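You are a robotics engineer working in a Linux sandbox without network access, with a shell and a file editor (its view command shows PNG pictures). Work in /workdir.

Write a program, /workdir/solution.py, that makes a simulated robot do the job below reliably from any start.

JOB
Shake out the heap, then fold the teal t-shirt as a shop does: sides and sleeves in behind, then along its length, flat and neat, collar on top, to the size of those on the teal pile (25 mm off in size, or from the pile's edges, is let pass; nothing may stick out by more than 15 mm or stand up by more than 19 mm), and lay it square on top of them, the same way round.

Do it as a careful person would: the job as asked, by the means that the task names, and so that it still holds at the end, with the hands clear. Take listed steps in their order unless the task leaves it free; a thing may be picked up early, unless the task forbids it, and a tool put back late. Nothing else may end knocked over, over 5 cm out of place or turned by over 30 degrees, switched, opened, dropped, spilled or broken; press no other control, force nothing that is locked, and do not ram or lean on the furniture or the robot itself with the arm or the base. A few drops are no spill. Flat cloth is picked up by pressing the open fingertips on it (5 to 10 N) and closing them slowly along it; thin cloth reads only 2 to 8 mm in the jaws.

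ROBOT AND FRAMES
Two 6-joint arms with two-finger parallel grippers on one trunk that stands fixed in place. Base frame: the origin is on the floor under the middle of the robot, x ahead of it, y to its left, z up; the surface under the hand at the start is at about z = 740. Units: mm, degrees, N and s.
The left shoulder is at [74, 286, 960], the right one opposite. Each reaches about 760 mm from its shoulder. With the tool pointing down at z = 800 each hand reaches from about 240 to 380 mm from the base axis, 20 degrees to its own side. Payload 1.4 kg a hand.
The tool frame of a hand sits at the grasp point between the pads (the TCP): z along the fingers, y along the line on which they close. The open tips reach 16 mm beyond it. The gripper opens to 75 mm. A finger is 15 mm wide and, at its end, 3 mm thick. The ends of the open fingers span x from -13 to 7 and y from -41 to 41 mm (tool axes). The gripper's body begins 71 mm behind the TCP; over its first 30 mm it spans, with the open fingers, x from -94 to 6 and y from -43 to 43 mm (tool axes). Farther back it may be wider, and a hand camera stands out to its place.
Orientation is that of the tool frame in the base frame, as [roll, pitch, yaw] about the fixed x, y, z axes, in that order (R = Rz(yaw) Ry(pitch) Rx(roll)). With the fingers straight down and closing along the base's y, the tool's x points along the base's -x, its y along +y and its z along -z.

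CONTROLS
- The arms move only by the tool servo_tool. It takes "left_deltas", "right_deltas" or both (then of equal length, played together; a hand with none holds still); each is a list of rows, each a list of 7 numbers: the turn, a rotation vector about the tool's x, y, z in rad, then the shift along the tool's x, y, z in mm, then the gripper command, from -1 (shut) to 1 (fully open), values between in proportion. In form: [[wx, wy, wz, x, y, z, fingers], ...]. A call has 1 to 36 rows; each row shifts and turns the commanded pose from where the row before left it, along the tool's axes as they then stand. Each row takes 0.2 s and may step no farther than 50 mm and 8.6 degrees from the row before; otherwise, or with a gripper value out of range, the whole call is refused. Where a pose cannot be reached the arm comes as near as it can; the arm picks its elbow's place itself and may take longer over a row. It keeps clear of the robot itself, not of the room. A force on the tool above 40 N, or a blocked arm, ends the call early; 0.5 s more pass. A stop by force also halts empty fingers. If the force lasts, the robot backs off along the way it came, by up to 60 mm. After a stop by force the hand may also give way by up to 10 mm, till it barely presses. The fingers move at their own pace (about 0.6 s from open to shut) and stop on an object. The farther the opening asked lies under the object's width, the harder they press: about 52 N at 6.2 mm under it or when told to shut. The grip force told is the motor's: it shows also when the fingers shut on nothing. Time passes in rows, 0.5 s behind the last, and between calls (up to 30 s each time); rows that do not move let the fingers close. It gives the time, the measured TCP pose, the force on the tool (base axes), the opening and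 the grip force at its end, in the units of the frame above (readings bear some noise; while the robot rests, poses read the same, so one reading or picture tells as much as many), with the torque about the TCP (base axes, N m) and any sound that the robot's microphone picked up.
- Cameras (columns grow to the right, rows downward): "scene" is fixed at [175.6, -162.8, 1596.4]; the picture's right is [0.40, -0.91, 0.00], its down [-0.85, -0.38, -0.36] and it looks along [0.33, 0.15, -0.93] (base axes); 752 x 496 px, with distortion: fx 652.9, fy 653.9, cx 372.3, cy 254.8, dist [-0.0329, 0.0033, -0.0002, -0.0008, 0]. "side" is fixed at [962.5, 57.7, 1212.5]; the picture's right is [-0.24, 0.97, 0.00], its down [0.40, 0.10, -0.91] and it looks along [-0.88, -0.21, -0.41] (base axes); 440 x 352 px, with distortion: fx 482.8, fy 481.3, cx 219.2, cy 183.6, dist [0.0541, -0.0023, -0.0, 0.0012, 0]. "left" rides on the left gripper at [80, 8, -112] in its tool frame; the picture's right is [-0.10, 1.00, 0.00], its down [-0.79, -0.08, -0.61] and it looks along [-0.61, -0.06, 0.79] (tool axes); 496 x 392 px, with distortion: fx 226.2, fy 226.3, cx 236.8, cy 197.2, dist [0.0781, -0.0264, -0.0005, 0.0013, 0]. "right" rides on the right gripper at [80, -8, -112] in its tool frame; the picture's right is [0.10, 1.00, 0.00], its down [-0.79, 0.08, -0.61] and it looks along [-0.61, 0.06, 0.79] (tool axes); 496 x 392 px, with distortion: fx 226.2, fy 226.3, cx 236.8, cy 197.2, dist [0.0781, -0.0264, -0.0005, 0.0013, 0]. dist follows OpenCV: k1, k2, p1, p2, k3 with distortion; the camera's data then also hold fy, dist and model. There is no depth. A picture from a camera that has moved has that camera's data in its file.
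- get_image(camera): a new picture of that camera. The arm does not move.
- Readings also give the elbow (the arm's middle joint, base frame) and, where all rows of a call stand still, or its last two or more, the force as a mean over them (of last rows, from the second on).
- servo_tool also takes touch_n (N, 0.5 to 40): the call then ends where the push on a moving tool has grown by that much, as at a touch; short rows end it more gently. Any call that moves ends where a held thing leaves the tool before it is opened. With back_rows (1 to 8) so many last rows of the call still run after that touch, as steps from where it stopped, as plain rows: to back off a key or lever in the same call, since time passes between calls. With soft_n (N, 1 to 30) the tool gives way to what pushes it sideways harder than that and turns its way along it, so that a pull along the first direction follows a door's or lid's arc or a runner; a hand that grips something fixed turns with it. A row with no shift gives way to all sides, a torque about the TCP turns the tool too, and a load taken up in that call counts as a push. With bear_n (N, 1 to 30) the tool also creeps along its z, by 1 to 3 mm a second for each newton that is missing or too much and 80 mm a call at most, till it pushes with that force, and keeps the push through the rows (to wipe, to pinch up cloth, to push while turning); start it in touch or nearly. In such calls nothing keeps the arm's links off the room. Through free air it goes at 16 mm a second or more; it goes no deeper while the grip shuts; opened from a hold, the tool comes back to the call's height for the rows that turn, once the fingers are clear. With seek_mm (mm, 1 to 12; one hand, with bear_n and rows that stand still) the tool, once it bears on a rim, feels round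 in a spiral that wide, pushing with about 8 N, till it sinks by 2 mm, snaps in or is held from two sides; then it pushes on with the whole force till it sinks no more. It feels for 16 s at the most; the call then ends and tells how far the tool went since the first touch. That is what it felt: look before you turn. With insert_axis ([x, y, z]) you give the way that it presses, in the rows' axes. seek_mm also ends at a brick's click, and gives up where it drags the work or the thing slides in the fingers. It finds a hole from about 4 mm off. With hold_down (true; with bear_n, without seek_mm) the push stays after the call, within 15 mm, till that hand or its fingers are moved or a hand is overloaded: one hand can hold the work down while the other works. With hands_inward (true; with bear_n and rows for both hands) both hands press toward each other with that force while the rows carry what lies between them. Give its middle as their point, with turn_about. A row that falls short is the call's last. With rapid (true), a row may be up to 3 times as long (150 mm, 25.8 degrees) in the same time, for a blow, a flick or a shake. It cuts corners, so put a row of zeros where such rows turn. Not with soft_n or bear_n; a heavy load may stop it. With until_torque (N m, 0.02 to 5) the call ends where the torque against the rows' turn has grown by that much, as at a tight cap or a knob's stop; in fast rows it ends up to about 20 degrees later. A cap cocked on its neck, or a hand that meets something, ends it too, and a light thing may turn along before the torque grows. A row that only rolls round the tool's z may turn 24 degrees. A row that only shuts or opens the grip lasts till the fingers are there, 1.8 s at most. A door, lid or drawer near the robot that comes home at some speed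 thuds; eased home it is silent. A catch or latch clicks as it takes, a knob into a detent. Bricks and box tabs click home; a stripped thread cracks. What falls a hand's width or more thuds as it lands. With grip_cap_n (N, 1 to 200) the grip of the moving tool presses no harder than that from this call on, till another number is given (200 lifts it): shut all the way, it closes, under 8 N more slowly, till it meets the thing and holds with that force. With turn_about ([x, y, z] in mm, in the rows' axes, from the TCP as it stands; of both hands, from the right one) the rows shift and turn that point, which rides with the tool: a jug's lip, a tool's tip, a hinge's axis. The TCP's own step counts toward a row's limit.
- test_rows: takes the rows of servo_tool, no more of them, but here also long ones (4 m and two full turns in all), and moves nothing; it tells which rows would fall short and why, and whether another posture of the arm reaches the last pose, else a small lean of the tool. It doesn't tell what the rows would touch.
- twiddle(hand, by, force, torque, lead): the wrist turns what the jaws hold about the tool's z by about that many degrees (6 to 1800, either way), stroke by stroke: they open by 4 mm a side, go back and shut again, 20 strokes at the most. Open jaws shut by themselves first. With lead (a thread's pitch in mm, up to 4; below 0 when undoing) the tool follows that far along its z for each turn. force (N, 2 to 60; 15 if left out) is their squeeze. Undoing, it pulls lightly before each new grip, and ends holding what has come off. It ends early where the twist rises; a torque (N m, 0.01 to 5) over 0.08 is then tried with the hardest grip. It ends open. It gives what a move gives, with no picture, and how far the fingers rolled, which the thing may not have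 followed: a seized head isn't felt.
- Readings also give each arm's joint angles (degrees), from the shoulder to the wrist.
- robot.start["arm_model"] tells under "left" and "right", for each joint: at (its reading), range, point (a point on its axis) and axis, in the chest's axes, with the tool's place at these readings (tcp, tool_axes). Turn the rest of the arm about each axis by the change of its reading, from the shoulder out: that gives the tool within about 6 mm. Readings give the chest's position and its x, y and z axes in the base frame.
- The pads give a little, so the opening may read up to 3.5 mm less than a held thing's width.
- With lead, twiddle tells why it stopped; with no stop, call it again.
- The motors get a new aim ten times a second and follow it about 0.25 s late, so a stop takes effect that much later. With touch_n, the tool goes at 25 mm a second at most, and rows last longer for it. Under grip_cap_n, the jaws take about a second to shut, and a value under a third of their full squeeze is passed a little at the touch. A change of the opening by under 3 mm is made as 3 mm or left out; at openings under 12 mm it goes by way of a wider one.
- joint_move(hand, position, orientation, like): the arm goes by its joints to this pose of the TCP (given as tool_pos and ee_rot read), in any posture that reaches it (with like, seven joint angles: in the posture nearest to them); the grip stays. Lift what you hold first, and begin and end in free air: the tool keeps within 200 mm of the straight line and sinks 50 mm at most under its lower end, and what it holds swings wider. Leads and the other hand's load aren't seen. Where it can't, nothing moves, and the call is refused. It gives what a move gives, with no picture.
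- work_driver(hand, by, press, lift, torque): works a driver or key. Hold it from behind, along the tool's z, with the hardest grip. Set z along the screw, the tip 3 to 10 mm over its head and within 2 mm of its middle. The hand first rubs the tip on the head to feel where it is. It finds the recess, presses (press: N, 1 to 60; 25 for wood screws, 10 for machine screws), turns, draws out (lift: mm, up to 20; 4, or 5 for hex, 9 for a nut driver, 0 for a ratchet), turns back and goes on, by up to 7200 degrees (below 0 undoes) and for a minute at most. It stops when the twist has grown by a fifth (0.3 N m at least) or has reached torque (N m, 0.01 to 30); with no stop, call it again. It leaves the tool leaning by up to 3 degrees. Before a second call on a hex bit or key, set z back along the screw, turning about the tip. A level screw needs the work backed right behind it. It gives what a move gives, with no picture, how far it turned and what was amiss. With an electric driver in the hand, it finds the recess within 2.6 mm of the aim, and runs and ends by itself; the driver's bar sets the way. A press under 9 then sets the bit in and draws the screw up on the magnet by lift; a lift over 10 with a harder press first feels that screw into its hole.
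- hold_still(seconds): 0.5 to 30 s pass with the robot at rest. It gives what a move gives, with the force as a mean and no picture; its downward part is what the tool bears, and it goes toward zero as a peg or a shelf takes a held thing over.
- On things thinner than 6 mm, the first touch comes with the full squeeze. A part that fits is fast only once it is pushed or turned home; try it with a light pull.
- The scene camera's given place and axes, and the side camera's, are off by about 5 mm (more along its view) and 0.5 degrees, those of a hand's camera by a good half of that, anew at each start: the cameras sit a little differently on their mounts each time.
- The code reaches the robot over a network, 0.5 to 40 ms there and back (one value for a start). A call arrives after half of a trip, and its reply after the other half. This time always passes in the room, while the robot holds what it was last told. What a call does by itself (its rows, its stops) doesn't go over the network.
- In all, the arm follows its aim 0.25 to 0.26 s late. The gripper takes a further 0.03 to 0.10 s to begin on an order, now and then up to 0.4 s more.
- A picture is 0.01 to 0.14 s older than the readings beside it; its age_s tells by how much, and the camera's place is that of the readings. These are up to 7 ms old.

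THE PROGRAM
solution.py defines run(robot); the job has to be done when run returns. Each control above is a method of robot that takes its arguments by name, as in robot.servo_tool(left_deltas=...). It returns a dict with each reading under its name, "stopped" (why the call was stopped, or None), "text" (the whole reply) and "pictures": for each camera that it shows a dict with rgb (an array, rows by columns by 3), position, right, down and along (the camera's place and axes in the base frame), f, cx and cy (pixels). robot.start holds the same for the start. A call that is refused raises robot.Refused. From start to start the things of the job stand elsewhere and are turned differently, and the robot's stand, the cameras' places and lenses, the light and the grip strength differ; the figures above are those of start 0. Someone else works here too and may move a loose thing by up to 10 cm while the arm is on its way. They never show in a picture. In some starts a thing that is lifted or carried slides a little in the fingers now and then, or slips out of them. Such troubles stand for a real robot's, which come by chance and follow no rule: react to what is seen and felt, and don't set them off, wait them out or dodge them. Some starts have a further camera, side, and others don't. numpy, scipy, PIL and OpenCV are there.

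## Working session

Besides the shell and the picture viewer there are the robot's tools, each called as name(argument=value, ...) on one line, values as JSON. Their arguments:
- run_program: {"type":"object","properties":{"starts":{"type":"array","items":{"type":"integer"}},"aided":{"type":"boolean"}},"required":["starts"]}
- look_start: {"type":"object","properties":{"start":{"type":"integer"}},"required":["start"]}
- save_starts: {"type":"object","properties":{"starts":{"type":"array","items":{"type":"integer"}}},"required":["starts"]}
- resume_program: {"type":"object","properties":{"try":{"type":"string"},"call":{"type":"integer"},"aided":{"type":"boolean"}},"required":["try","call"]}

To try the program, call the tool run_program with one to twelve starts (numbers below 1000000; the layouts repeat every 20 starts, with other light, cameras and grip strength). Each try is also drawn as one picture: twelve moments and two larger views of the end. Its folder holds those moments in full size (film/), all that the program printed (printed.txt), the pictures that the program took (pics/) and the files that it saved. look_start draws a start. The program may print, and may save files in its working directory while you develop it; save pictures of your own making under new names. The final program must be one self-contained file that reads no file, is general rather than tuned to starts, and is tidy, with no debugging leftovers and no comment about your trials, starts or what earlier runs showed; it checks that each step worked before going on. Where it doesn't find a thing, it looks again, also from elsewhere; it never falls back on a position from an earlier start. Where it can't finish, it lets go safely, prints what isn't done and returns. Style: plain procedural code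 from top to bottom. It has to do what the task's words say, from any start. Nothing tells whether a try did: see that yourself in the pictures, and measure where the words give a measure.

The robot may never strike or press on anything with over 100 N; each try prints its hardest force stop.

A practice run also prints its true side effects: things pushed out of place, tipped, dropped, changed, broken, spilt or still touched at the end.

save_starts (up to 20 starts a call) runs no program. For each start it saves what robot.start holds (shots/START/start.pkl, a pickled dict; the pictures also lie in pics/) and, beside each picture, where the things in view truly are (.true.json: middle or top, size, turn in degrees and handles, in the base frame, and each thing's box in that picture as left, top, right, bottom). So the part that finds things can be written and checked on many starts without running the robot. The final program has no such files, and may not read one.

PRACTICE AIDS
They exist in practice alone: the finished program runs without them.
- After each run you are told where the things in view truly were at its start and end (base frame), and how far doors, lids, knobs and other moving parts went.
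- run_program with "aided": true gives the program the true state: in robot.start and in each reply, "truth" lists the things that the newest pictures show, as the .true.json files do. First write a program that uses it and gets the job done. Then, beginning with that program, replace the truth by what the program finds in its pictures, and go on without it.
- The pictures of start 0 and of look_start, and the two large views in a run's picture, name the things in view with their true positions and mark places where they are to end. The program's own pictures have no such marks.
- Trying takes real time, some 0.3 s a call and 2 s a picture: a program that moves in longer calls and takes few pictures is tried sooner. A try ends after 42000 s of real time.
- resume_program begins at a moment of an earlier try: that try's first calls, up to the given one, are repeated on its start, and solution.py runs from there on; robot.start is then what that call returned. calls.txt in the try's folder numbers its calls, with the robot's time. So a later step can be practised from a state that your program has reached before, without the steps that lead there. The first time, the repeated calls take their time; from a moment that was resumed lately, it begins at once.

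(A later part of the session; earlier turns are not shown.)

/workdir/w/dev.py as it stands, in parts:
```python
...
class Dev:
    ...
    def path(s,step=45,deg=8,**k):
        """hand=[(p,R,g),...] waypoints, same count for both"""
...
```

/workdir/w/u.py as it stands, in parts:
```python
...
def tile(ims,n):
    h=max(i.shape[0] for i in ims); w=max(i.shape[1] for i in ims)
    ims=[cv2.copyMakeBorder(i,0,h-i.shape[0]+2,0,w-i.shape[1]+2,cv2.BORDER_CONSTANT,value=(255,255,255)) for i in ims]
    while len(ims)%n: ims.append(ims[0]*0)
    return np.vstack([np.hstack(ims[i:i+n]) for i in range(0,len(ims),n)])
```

View /workdir/w/v.png

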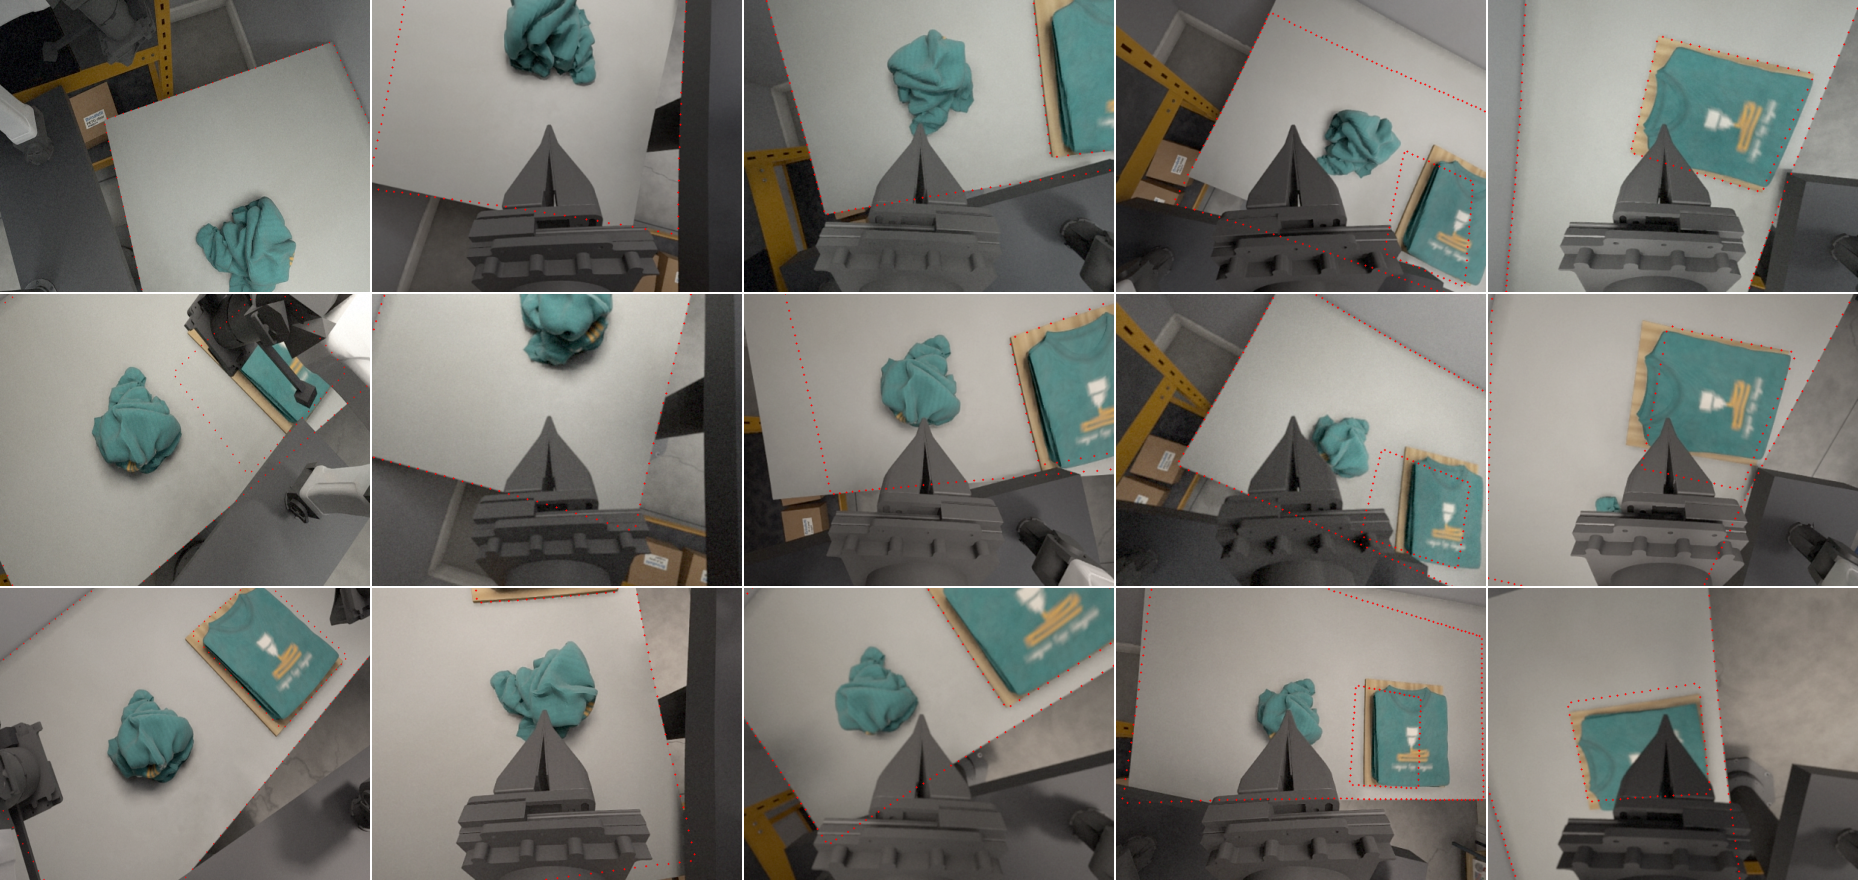

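```bash
cd /workdir; ls; ls w w/parts runs; cat w/parts/a_motion.py
```

```text
pics
runs
shots
solution.py
start0
w
runs:
002_start13
003_start3
004_start3
005_start0
005_start13
005_start19
005_start3
005_start4
005_start7
006_start11
006_start13
006_start23
006_start3
006_start31
006_start43
006_start63
006_start73
007_start3
007_start31
007_start51
007_start71
008_start31
009_start20
009_start21
009_start22
009_start24
009_start25
009_start27
009_start29
009_start32
009_start33
009_start34
009_start38
009_start39

w:
__pycache__
cal0.png
cal1.py
cal13.png
cal19.png
cal3.png
cal4.png
cal7.png
cal9.pkl
dev.py
devlog.py
kin.py
lg.py
m_scene0.png
m_scene1.png
m_side.png
mont.py
o1
o2
parts
surv.py
surv2.py
t.png
t_cal.py
t_ov.py
u.py
v.png
v1.png
v1.py
v2.png
v2.py
v3.py
v4.py

w/parts:
__pycache__
a_motion.py
b_see.py
import cv2
import numpy as np
from scipy import ndimage
from scipy.optimize import least_squares
from scipy.spatial.transform import Rotation

TABLE_Z = 740.0
HANDS = ("left", "right")
SIDE = {"left": 1.0, "right": -1.0}
UP = np.array([0.0, 0.0, 1.0])

# Joint ranges that are used (turntable, shoulder, elbow, wrist pitch, wrist yaw, roll).
JOINT_LOW = np.array([-100, -80, 27, -84, -80, -115.0])
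JOINT_HIGH = np.array([100, 112, 170, 85, 80, 115.0])
REST = {"left": (-8, -10, 85, 75, 0, 0), "right": (0, -10, 85, 75, 0, 0)}

robot = None
aim = {}        # hand -> [position, rotation, grip], as last commanded
readings = {}   # the newest readings
holding = {}    # hand -> heading of the tool, for each hand that holds cloth


class Trouble(Exception):
    """A step did not work; the hands let go and the job is looked at anew."""


# ---------------------------------------------------------------- arm geometry

def unit(degrees):
    return np.array([np.cos(np.radians(degrees)), np.sin(np.radians(degrees))])


def bearing(v):
    return np.degrees(np.arctan2(v[1], v[0]))


def wrap(degrees):
    return (degrees + 180) % 360 - 180


def at_height(xy, z):
    return np.array([xy[0], xy[1], z], float)


def shoulder(hand):
    return np.array([60.0, 300.0 * SIDE[hand], 960.0])


def tool_axes(heading, tilt):
    """Fingers down, swung up by tilt towards heading; the jaws close level and across it."""
    h, t = np.broadcast_arrays(np.radians(heading), np.radians(tilt))
    z = np.stack([np.sin(t) * np.cos(h), np.sin(t) * np.sin(h), -np.cos(t)], -1)
    y = np.stack([-np.sin(h), np.cos(h), np.zeros(h.shape)], -1)
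    return np.stack([np.cross(y, z), y, z], -1)


def joints_for(hand, position, axes):
    """Joint angles for one pose, or for a stack of poses."""
    x, z = axes[..., 0], axes[..., 2]
    wrist = position - 166.2 * z - 44.4 * x - shoulder(hand)
    turn = np.arctan2(wrist[..., 1], wrist[..., 0])
    out = np.stack([np.cos(turn), np.sin(turn), np.zeros(turn.shape)], -1)
    yaw = np.arcsin(np.clip((z * np.cross(UP, out)).sum(-1), -1, 1))
    pitch = (np.arctan2((z * out).sum(-1), z[..., 2]) + np.pi / 2) % (2 * np.pi) - np.pi / 2
    r = np.hypot(wrist[..., 0], wrist[..., 1]) - 20 - 74 * np.sin(pitch)
    h = wrist[..., 2] - 74 * np.cos(pitch)
    bend = np.arccos(np.clip((r * r + h * h - 264 ** 2 - 252.3 ** 2) / (2 * 264 * 252.3), -1, 1))
    lift = np.arctan2(r, h) - np.arctan2(252.3 * np.sin(bend), 264 + 252.3 * np.cos(bend))
    elbow = bend + np.radians(13.76)
    x0 = np.cos(pitch)[..., None] * out - np.sin(pitch)[..., None] * UP
    roll = np.arctan2((x * np.cross(z, x0)).sum(-1), (x * x0).sum(-1))
    return np.degrees(np.stack([turn, lift, elbow, pitch - lift - elbow, yaw, roll], -1))


def pose_for(hand, joints):
    turn, lift, elbow, wrist_pitch, yaw, roll = np.radians(joints)
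    out = np.array([np.cos(turn), np.sin(turn), 0.0])
    pitch = lift + elbow + wrist_pitch
    upper, fore, last, x0 = (np.sin(a) * out + np.cos(a) * UP
                             for a in (lift, lift + elbow - np.radians(13.76), pitch, pitch + np.pi / 2))
    wrist = shoulder(hand) + 20 * out + 264 * upper + 252.3 * fore + 74 * last
    z = np.cos(yaw) * last + np.sin(yaw) * np.cross(UP, out)
    x = np.cos(roll) * x0 + np.sin(roll) * np.cross(z, x0)
    return wrist + 166.2 * z + 44.4 * x, np.stack([x, np.cross(z, x), z], 1)


def in_range(joints):
    return ((joints >= JOINT_LOW) & (joints <= JOINT_HIGH)).all(-1)


# ---------------------------------------------------------------- moving

def measured(hand):
    return np.array(readings[hand + "_tool_pos"], float)


def adopt_measured(hand):
    aim[hand][0] = measured(hand)
    aim[hand][1] = Rotation.from_euler("xyz", readings[hand + "_ee_rot"], degrees=True).as_matrix()


def play(poses, grip=None):
    """Runs the hands through their poses, one a row, and checks that they got there."""
    count = len(next(iter(poses.values())))
    for first in range(0, count, 36):
        deltas = {}
        for hand, path in poses.items():
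            rows = []
            for position, axes in path[first:first + 36]:
                last_position, last_axes, last_grip = aim[hand]
                aim[hand] = [position, axes, last_grip if grip is None or hand in holding else grip]
                rows.append([*Rotation.from_matrix(last_axes.T @ axes).as_rotvec(),
                             *(last_axes.T @ (position - last_position)), aim[hand][2]])
            deltas[hand + "_deltas"] = np.array(rows, float).tolist()
        steps = np.vstack(list(deltas.values()))
        rapid = bool(np.linalg.norm(steps[:, 3:6], axis=1).max() > 49
                     or np.linalg.norm(steps[:, :3], axis=1).max() > np.radians(8.4))
        reply = robot.servo_tool(rapid=rapid, **deltas)
        readings.update(reply)
        astray = any(np.linalg.norm(measured(hand) - aim[hand][0]) > 70 for hand in poses)
        if reply["stopped"] or astray or "out of reach" in reply["text"]:
            for hand in poses:
                adopt_measured(hand)
            raise Trouble(reply["stopped"] or "an arm fell short of its aim")
        for hand in holding:
            if readings[hand + "_grip_width"] < 0.5:
                raise Trouble(f"the {hand} hand has lost the cloth")


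def sweep(routes, pace=100, grip=None, rest=0):
    """Moves the hands together through lists of joint angles, at most pace mm a row."""
    current = {hand: joints_for(hand, *aim[hand][:2]) for hand in routes}
    poses = {hand: [] for hand in routes}
    for leg in zip(*routes.values()):
        goal = dict(zip(routes, np.array(leg, float)))
        count = 1
        for hand in routes:
            samples = [pose_for(hand, q) for q in np.linspace(current[hand], goal[hand], 7)]
            for (p0, r0), (p1, r1) in zip(samples, samples[1:]):
                turn = np.degrees(Rotation.from_matrix(r0.T @ r1).magnitude())
                count = max(count, int(np.ceil(6 * max(np.linalg.norm(p1 - p0) / pace, turn / 20))))
        for hand in routes:
            poses[hand] += [pose_for(hand, q) for q in np.linspace(current[hand], goal[hand], count + 1)[1:]]
        current = goal
    play({hand: path + path[-1:] * rest for hand, path in poses.items()}, grip)
```

```bash
cd /workdir; cat w/parts/b_see.py; cat w/t_cal.py; cat w/devlog.py
```

```text
from a_motion import *
# ---------------------------------------------------------------- outlines on the table

TABLE_SIZE = (800.0, 1400.0)
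BOARD_SIZE = (390.0, 320.0)
PILE_SIZE = (372.0, 286.0)

# The map of the table top: cell size, and the place of every cell.
CELL = 2.5
MAP_ORIGIN = np.array([50.0, -1000.0])
MAP_XY = MAP_ORIGIN + CELL * np.moveaxis(np.mgrid[:440, :640], 0, -1)


def rectangle(length, width):
    return np.array([(-1, -1), (1, -1), (1, 1), (-1, 1), (-1, -1)]) * (length / 2, width / 2)


def turned(points, degrees):
    c, s = unit(degrees)
    return np.asarray(points, float) @ np.array([[c, s], [-s, c]])


def placed(points, pose):
    """From a thing's own frame to the base frame; pose is x, y and turn."""
    return turned(points, pose[2]) + pose[:2]


def local(points, pose):
    return turned(np.asarray(points, float) - pose[:2], -pose[2])


def beads(corners, spacing):
    """Points along a counter-clockwise line of corners, and their outward normals."""
    points, normals = [], []
    for a, b in zip(corners[:-1], corners[1:]):
        length = np.linalg.norm(b - a)
        count = max(1, round(length / spacing))
        points += [a + (b - a) * (k + 0.5) / count for k in range(count)]
        normals += [turned((b - a) / length, -90)] * count
    return np.array(points), np.array(normals)


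def on_map(field, points):
    cells = (np.asarray(points, float) - MAP_ORIGIN) / CELL
    return ndimage.map_coordinates(np.asarray(field, np.float32), np.moveaxis(cells, -1, 0).reshape(2, -1),
                                   order=1).reshape(cells.shape[:-1])


def slopes_of(field, band):
    """The field's gradient on a map of half the size, smoothed over band mm; nan counts as no slope."""
    slopes = np.gradient(cv2.GaussianBlur(np.asarray(field, np.float32), (5, 5), 1)[::2, ::2])
    return np.array([cv2.GaussianBlur(np.nan_to_num(slope), (0, 0), band / CELL / 2) for slope in slopes])


def best_poses(slopes, points, normals, turns):
    """For each turn, the place where a field falls off most across the outline; best first."""
    shape = (384, 480)
    spectra = np.fft.rfft2(slopes, shape)
    found = []
    for turn in turns:
        cells = np.round(turned(points, turn) / (2 * CELL)).astype(int) % shape
        kernel = np.zeros((2, *shape), np.float32)
        np.add.at(kernel, (slice(None), *cells.T), -turned(normals, turn).T)
        score = np.fft.irfft2((spectra * np.fft.rfft2(kernel).conj()).sum(0), shape)
        score = score[:slopes.shape[1], :slopes.shape[2]]
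        cell = np.unravel_index(score.argmax(), score.shape)
        found.append((score[cell], np.array([*(MAP_ORIGIN + 2 * CELL * np.array(cell)), turn])))
    return [pose for _, pose in sorted(found, key=lambda item: -item[0])]


def edge_offsets(value_at, points, normals, reach, least):
    """How far along each normal the value falls most steeply; nan where it does not."""
    steps = np.arange(-reach - 4, reach + 4.01, 1.0)
    values = value_at(points[:, None] + normals[:, None] * steps[:, None])
    falls = ndimage.gaussian_filter1d(values[:, :-8] - values[:, 8:], 1.5, axis=1)
    best = np.nan_to_num(falls).argmax(1)
    sure = (falls[np.arange(len(best)), best] > least) & (best > 0) & (best < falls.shape[1] - 1)
    return np.where(sure, steps[best + 4], np.nan)


def settle(field, points, normals, pose, reaches=(25, 12, 8)):
    """Draws an outline onto the field's edge; gives the pose and what is left at each point."""
    def offsets(reach):
        return edge_offsets(lambda p: on_map(field, p), placed(points, pose), turned(normals, pose[2]), reach, 0.3)

    pose = np.array(pose, float)
    for reach in reaches:
        off = offsets(reach)
        sure = np.isfinite(off)
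        if sure.sum() < 5:
            break
        across = turned(normals[sure], pose[2])
        goal = placed(points[sure], pose) + across * off[sure, None]
        pose = pose + least_squares(
            lambda step: np.r_[((placed(points[sure], pose + step) - goal) * across).sum(1), 0.05 * step],
            np.zeros(3), loss="cauchy", f_scale=reach / 3).x
    return pose, offsets(30)


# ---------------------------------------------------------------- seeing

# Two postures of both arms; their four pictures cover the part of the table that is in reach.
VIEWS = ({"left": (2, 25, 79, 71, -43, -100), "right": (52, -2, 91, 74, -28, -106)},
         {"left": (-55, 3, 69, 79, 37, 110), "right": (-16, 24, 60, 82, -24, -110)})
# What the shut gripper hides of its own camera's picture, in focal lengths from the centre.
GRIPPER_SHADOW = np.array([(-0.08, -0.22), (0.08, -0.22), (0.38, 0.22), (0.44, 0.41), (0.86, 0.45),
                           (0.86, 1.5), (-0.86, 1.5), (-0.86, 0.45), (-0.44, 0.41), (-0.38, 0.22)])

world = {}   # the poses of the table, the board and the pile, as last seen
skew = {}    # (view, camera) -> how it is truly turned (degrees) and shifted (mm) against its reading


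def prepare(picture, pivot=None):
    """Adds to a picture its brightness, tealness and woodness, and how far each pixel is from its rims."""
    rgb = picture["rgb"].astype(np.float32)
    clear = np.ones(rgb.shape[:2], np.uint8)
    if pivot is not None:
        shadow = GRIPPER_SHADOW * picture["f"] + (picture["cx"], picture["cy"])
        cv2.fillPoly(clear, [shadow.round().astype(np.int32)], 0)
    bright, spread = rgb.mean(2), np.ptp(rgb, axis=2)
    plain = (clear > 0) & (spread < 0.35 * bright)
    white = np.median(rgb[plain & (bright >= np.percentile(bright[plain], 60))], axis=0)
    red, green, blue = np.moveaxis(cv2.GaussianBlur(rgb / white, (0, 0), 0.6), -1, 0)
    return {**picture,
            "pivot": np.array(picture["position"] if pivot is None else pivot, float),
            "colour": np.dstack([red, green, blue]),
            "light": np.log((red + green + blue) / 3 + 0.05),
            "teal": np.clip((np.minimum(green, 1.15 * blue) - red) / (green + red + 0.08) / 0.27, 0, 1),
            "wood": np.clip((red - blue) / (red + blue + 0.15) / 0.27, 0, 1),
            "clear": cv2.distanceTransform(np.pad(clear, 1), cv2.DIST_L2, 3)[1:-1, 1:-1]}


def eye(picture, error):
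    """Place and axes of a camera, corrected by a skew."""
    rotation = Rotation.from_rotvec(np.radians(error[:3])).as_matrix()
    place = picture["pivot"] + error[3:] + rotation @ (picture["position"] - picture["pivot"])
    return place, rotation @ np.array([picture["right"], picture["down"], picture["along"]]).T


def in_picture(picture, error, layer, points, z):
    """A layer of the picture at points of a level plane; nan where these are not in view."""
    place, axes = eye(picture, error)
    ray = (points - place[:2]) @ axes[:2] + (z - place[2]) * axes[2]
    x, y = np.moveaxis(np.clip(ray[..., :2] / np.maximum(ray[..., 2:], 1), -1.4, 1.4), -1, 0)
    k1, k2, p1, p2, k3 = picture["dist"]
    r2 = x * x + y * y
    scale = 1 + k1 * r2 + k2 * r2 ** 2 + k3 * r2 ** 3
    u = picture["f"] * (x * scale + 2 * p1 * x * y + p2 * (r2 + 2 * x * x)) + picture["cx"]
    v = picture["fy"] * (y * scale + p1 * (r2 + 2 * y * y) + 2 * p2 * x * y) + picture["cy"]
    u, v = np.atleast_2d(u).astype(np.float32), np.atleast_2d(v).astype(np.float32)
    values = cv2.remap(picture[layer], u, v, cv2.INTER_LINEAR)
    values[(cv2.remap(picture["clear"], u, v, cv2.INTER_LINEAR) < 2) | (np.atleast_2d(r2) > 1.95)] = np.nan
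    return values


def chart(pictures, layer, z):
    """Maps a layer at height z, each cell mostly from the picture that sees it best."""
    total, weights = 0, 1e-9
    for key, picture in pictures.items():
        place, _ = eye(picture, skew[key])
        slant = np.linalg.norm(MAP_XY - place[:2], axis=-1) / (place[2] - z)
        margin = np.nan_to_num(in_picture(picture, skew[key], "clear", MAP_XY, z))
        weight = np.minimum(margin / 15, 1) ** 2 / (0.4 + slant ** 2) ** 4
        values = np.nan_to_num(in_picture(picture, skew[key], layer, MAP_XY, z))
        weight = weight[..., None] if values.ndim == 3 else weight
        total, weights = total + weight * values, weights + weight
    return (total / weights).astype(np.float32), weights > 1e-8


def align(pictures, landmarks, reaches):
    """Adjusts the pictures' skews and the landmarks' poses till all agree on the landmarks' edges."""
    keys = list(pictures)
    for reach in reaches:
        sightings = []
        for name, (size, layer, z, least) in landmarks.items():
            points, normals = beads(rectangle(*size), 15)
            where, across = placed(points, world[name]), turned(normals, world[name][2])
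            for key, picture in pictures.items():
                off = edge_offsets(lambda p: in_picture(picture, skew[key], layer, p, z), where, across, reach, least)
                sure = np.isfinite(off)
                place, axes = eye(picture, skew[key])
                rays = np.c_[where[sure] + across[sure] * off[sure, None], np.full(sure.sum(), z)] - place
                pixel = (rays ** 2).sum(1) / (place[2] - z) / 230
                sightings.append((list(landmarks).index(name), keys.index(key), z, rays @ axes,
                                  points[sure], normals[sure], pixel))

        def split(state):
            return state[:3 * len(landmarks)].reshape(-1, 3), state[3 * len(landmarks):].reshape(-1, 6)

        def misfit(state):
            poses, errors = split(state)
            terms, tolerance = [], max(0.7, reach / 10)
            for thing, index, z, rays, points, normals, pixel in sightings:
                place, axes = eye(pictures[keys[index]], errors[index])
                rays = rays @ axes.T
                hits = place[:2] + rays[:, :2] * (z - place[2]) / rays[:, 2:]
                off = ((local(hits, poses[thing]) - points) * normals).sum(1) / pixel
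                terms.append(np.sign(off) * np.sqrt(np.log1p((off / tolerance) ** 2)))
            for key, error in zip(keys, errors):
                alike = np.mean([other[:3] for name, other in zip(keys, errors) if name[1] == key[1]], axis=0)
                terms.append(error[:3] / 0.35 if key[1] == "scene" else np.r_[error[:3] - alike, alike / 4])
                terms.append(error[3:] / 3.5)
            return np.concatenate(terms)

        start = np.concatenate([world[name] for name in landmarks] + [skew[key] for key in keys])
        poses, errors = split(least_squares(misfit, start, max_nfev=12).x)
        world.update(zip(landmarks, poses))
        skew.update(zip(keys, errors))


def calibrate(scene, pictures):
    """Finds the table, the board and the true direction of each hand camera's view."""
    points, normals = beads(rectangle(*TABLE_SIZE), 20)
    everything = {(0, "scene"): scene, **pictures}
    skew.update({key: np.zeros(6) for key in everything})
    slopes = sum(slopes_of(in_picture(picture, skew[key], "light", MAP_XY, TABLE_Z), 20)
                 for key, picture in everything.items())
    world["table"] = best_poses(slopes, points, normals, range(-30, 31, 2))[0]
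    landmarks = {"table": (TABLE_SIZE, "light", TABLE_Z, 0.1)}
    align(everything, landmarks, (80, 60, 40, 20, 10))
    teal, _ = chart(pictures, "teal", TABLE_Z + 40)
    world["board"] = best_poses(slopes_of(teal, 8), *beads(rectangle(*PILE_SIZE), 10), range(-90, 90, 2))[0]
    landmarks["board"] = (BOARD_SIZE, "wood", TABLE_Z + 7, 0.35)
    align(everything, landmarks, (35, 25, 12, 6))


def over_table(points, margin=0):
    return (np.abs(local(points, world["table"])) < np.array(TABLE_SIZE) / 2 - margin).all(-1)
import sys,pickle,time; sys.path.insert(0,'w'); sys.path.insert(0,'w/parts')
from u import tile
import b_see as c
from b_see import *
np.set_printoptions(precision=1,suppress=True,linewidth=160)
ims=[]; OUT={}
for s in (20, 21, 22, 24, 25, 27, 29, 32, 33, 34, 38, 39):
    pics,t=pickle.load(open(f'runs/009_start{s}/pics.pkl','rb'))
    for p in pics:
        for k in ('position','right','down','along'): p[k]=np.array(p[k],float)
    P={(int(p['tag'][1]),p['cam']):prepare(p,p['tcp']) for p in pics[1:5]}
    t0=time.time(); skew.clear(); calibrate(prepare(pics[0]),P)
    b=t['shirt board']
    print(s,'%.1fs'%(time.time()-t0),'tab',world['table'],'board err',world['board']-[*b['centre'][:2],b['yaw']+90],' '.join(f"{k[1][0]}{k[0]}{v[:3]}" for k,v in skew.items()))
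    print('      shifts',np.abs(np.array(list(skew.values()))[:,3:]).max(1))
    OUT[s]=(dict(world),dict(skew))
    col,seen=chart(P,'colour',743); im=np.clip(col[::-1,::-1,::-1]*170,0,255).astype(np.uint8).copy()
    px=lambda q:tuple(int(round(v)) for v in (np.array([639,439])-((np.array(q[:2])-MAP_ORIGIN)/CELL)[::-1]))
    for nm,sz in (('table',TABLE_SIZE),('board',BOARD_SIZE)):
        for q in placed(beads(rectangle(*sz),25)[0],world[nm]): cv2.circle(im,px(q),1,(0,0,255),-1)
    for q in t['teal t-shirt']['own_corners']: cv2.circle(im,px(q),2,(255,0,255),-1)
    ims.append(cv2.resize(im,(480,330),interpolation=cv2.INTER_AREA))
cv2.imwrite('w/v.png',tile(ims,3)); pickle.dump(OUT,open('w/cal9.pkl','wb'))
import time,sys,os,numpy as np,json
class Tap:
    """logs every call of the robot"""
    def __init__(s,robot,core):
        s.r=robot; s.core=core; s.start=robot.start; s.Refused=robot.Refused; s.n=0; s.truth={}; s.note(robot.start); s.picn=0
    def note(s,r):
        for t in r.get('truth',[]) or []:
            k=t['name']
            if k.startswith('folded'): k='pile' if t['centre'][2]>768 else 'pile2'
            s.truth[k]=t
    def T(s):
        t=s.truth.get('teal t-shirt')
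        if t: print('    T',[[int(v) for v in c] for c in t['own_corners']],'neck',[int(v) for v in t['neck']],'open',t['lies_open'],'top',t['top_z'])
    def __getattr__(s,name):
        f=getattr(s.r,name)
        def call(**k):
            t0=time.time(); r=f(**k); s.note(r)
            if name!='test_rows': s.n+=1
            if 'time_s' in r and name not in('get_image','test_rows'):
                n=len(k.get('left_deltas') or k.get('right_deltas') or [])
                o=f"#{s.n} {time.time()-t0:.0f}r {r['time_s']}s {n}{'R' if k.get('rapid') else ''} {r['stopped'] or ''}"
                for h in ('left','right'):
                    if h+'_deltas' in k or name!='servo_tool':
                        p=np.array(r[h+'_tool_pos']); g=lambda v:','.join('%.0f'%x for x in v)
                        o+=f" |{h[0]} {g(p)} e{g(p-s.core.aim[h][0])} F{g(r[h+'_contact_force'])} w{r[h+'_grip_width']}"
                for l in r['text'].split('\n'):
                    if 'out of reach' in l or 'sound' in l or 'heard' in l: o+='\n   !! '+l[:250]
                print(o); sys.stdout.flush()
            return r
        return call
def startno(): return int(os.getcwd().split('start')[-1].split('_')[0])
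def quiet(): sys.stdout=open('log.txt','w')
```

```bash
cd /workdir; cat w/u.py; cat solution.py; cat > w/t_m.py <<'E'
import sys,pickle; sys.path.insert(0,'w')
from u import tile
import cv2,numpy as np
ims=[]
for s in map(int,sys.argv[1:]):
    pics,t=pickle.load(open(f'runs/009_start{s}/pics.pkl','rb'))
    for p in pics[:5]:
        im=cv2.resize(p['rgb'][...,::-1],(380,290),interpolation=cv2.INTER_AREA).copy()
        cv2.putText(im,f"{s} {p['cam']} {p['tag']}",(5,15),0,0.5,(0,0,255),1); ims.append(im)
cv2.imwrite('w/v.png',tile(ims,5))
E
python3 w/t_m.py 22 25 27 32 38
```

```text
import numpy as np,cv2,json,pickle
def loadpic(png):
    p=json.load(open(png[:-4]+'.json'))
    for k in ('position','right','down','along','dist'): p[k]=np.array(p[k],float)
    p['rgb']=cv2.imread(png)[:,:,::-1].copy()
    return p
def project(p,P):
    P=np.asarray(P,float); d=P-p['position']
    z=d@p['along']; zz=np.maximum(z,1e-3); x=d@p['right']/zz; y=d@p['down']/zz
    k1,k2,p1,p2,k3=p['dist']; r2=x*x+y*y
    ok=(z>1)&(r2<2.6)
    r2=np.minimum(r2,4)
    s=1+k1*r2+k2*r2**2+k3*r2**3
    u=p['f']*(x*s+2*p1*x*y+p2*(r2+2*x*x))+p['cx']; v=p['fy']*(y*s+p1*(r2+2*y*y)+2*p2*x*y)+p['cy']
    return np.stack([np.where(ok,u,-99),np.where(ok,v,-99)],-1)
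def ortho(p,z=740,x0=-50,x1=1150,y0=-850,y1=750,res=2.0):
    xs=np.arange(x1,x0,-res); ys=np.arange(y1,y0,-res)
    X,Y=np.meshgrid(xs,ys,indexing='ij')
    uv=project(p,np.stack([X,Y,np.full_like(X,z)],-1)).astype(np.float32)
    im=cv2.remap(np.ascontiguousarray(p['rgb'][:,:,::-1]),uv[...,0],uv[...,1],cv2.INTER_LINEAR)
    return im,(lambda x,y:(int(round((y1-y)/res)),int(round((x1-x)/res))))
def grid(im,f,step=100):
    for x in range(0,1200,step):
        for y in range(-800,800,step):
            cv2.circle(im,f(x,y),3 if (x%500==0 and y%500==0) else 1,(0,0,255),-1)
    return im
def tile(ims,n):
    h=max(i.shape[0] for i in ims); w=max(i.shape[1] for i in ims)
    ims=[cv2.copyMakeBorder(i,0,h-i.shape[0]+2,0,w-i.shape[1]+2,cv2.BORDER_CONSTANT,value=(255,255,255)) for i in ims]
    while len(ims)%n: ims.append(ims[0]*0)
    return np.vstack([np.hstack(ims[i:i+n]) for i in range(0,len(ims),n)])
import sys; sys.path.insert(0,'/workdir/w'); sys.path.insert(0,'/workdir/w/parts')
import a_motion as c, devlog, pickle
from a_motion import *
VIEWS=[{'left':(2,25,79,71,-43,-100),'right':(52,-2,91,74,-28,-106)},{'left':(-55,3,69,79,37,110),'right':(-16,24,60,82,-24,-110)}]
def run(r):
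    devlog.quiet(); R=c.robot=devlog.Tap(r,c); readings.update(r.start); pics=[]
    def pic(cam,tag):
        p=dict(R.get_image(camera=cam)['pictures'][cam]); p['tag']=tag; p['cam']=cam
        if cam!='scene': p['tcp']=measured(cam); p['q']=joints_for(cam,*aim[cam][:2])
        pics.append(p)
    def look(tag):
        for i,v in enumerate(VIEWS):
            sweep({h:[v[h]] for h in HANDS},grip=-1,rest=1)
            for h in HANDS: pic(h,f'{tag}{i}')
        sweep({h:[REST[h]] for h in HANDS})
    for h in HANDS: aim[h]=[None,None,1.0]; adopt_measured(h)
    sweep({h:[joints_for(h,at_height(aim[h][0],max(aim[h][0][2],1000)),aim[h][1]),REST[h]] for h in HANDS},grip=-1)
    pic('scene','a'); look('a')
    for pl,pr in (((300,300,0,0),(300,-300,0,0)),((450,250,-20,10),(450,-250,20,10)),((600,300,0,30),(600,-300,0,30)),((700,250,0,48),(700,-250,0,48)),((300,200,60,0),(300,-200,-60,0)),((350,330,-70,0),(350,-330,70,0))):
        sweep({h:[joints_for(h,np.array([p[0],p[1],920.]),tool_axes(p[2],p[3]))] for h,p in zip(HANDS,(pl,pr))},rest=1)
        for h in HANDS: pic(h,'low')
    sweep({h:[REST[h]] for h in HANDS})
    def push(sign,dist):
        b=R.truth['shirt board']; ctr=np.array(b['centre'][:2]); u=unit(b['yaw']+180)*sign
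        P=np.array([ctr-u*(160+30)+u*s for s in np.linspace(0,dist+30-7+8,12)]); best=None
        for hd in (bearing(u)+180,bearing(u)):
            for t in range(-30,50,3):
                A=tool_axes(hd,t); off=A@[7 if t>0 else -3,0,16]
                q=joints_for('right',np.c_[P,np.full(12,734.)]-off,np.broadcast_to(A,(12,3,3)))
                q0=joints_for('right',at_height(P[0],830)-off,A); q1=joints_for('right',at_height(P[-1]-u*20,830)-off,A)
                if in_range(q).all() and in_range(q0) and in_range(q1) and (best is None or abs(t)<best[0]): best=(abs(t),t,hd,q,q0,q1,joints_for('right',at_height(P[-1]-u*20,745)-off,A))
        print('push',ctr,b['yaw'],best[1:3])
        _,t,hd,q,q0,q1,qb=best
        sweep({'right':[q0]},grip=1); sweep({'right':[q[0]]},pace=30,rest=1); sweep({'right':list(q[1:])},pace=25,rest=1); sweep({'right':[qb,q1]},pace=40)
        sweep({'right':[REST['right']]}); look('b%d'%sign)
        print({k:(R.truth[k]['centre'],R.truth[k]['yaw']) for k in ('pile','pile2','shirt board')})
    print({k:(R.truth[k]['centre'],R.truth[k]['yaw']) for k in ('pile','pile2','shirt board')})
    truth0=dict(R.truth)
    try:
        push(1,90); push(-1,90)
    except Exception as e: print('EXC',repr(e))
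    pickle.dump((pics,truth0),open('pics.pkl','wb'))
```

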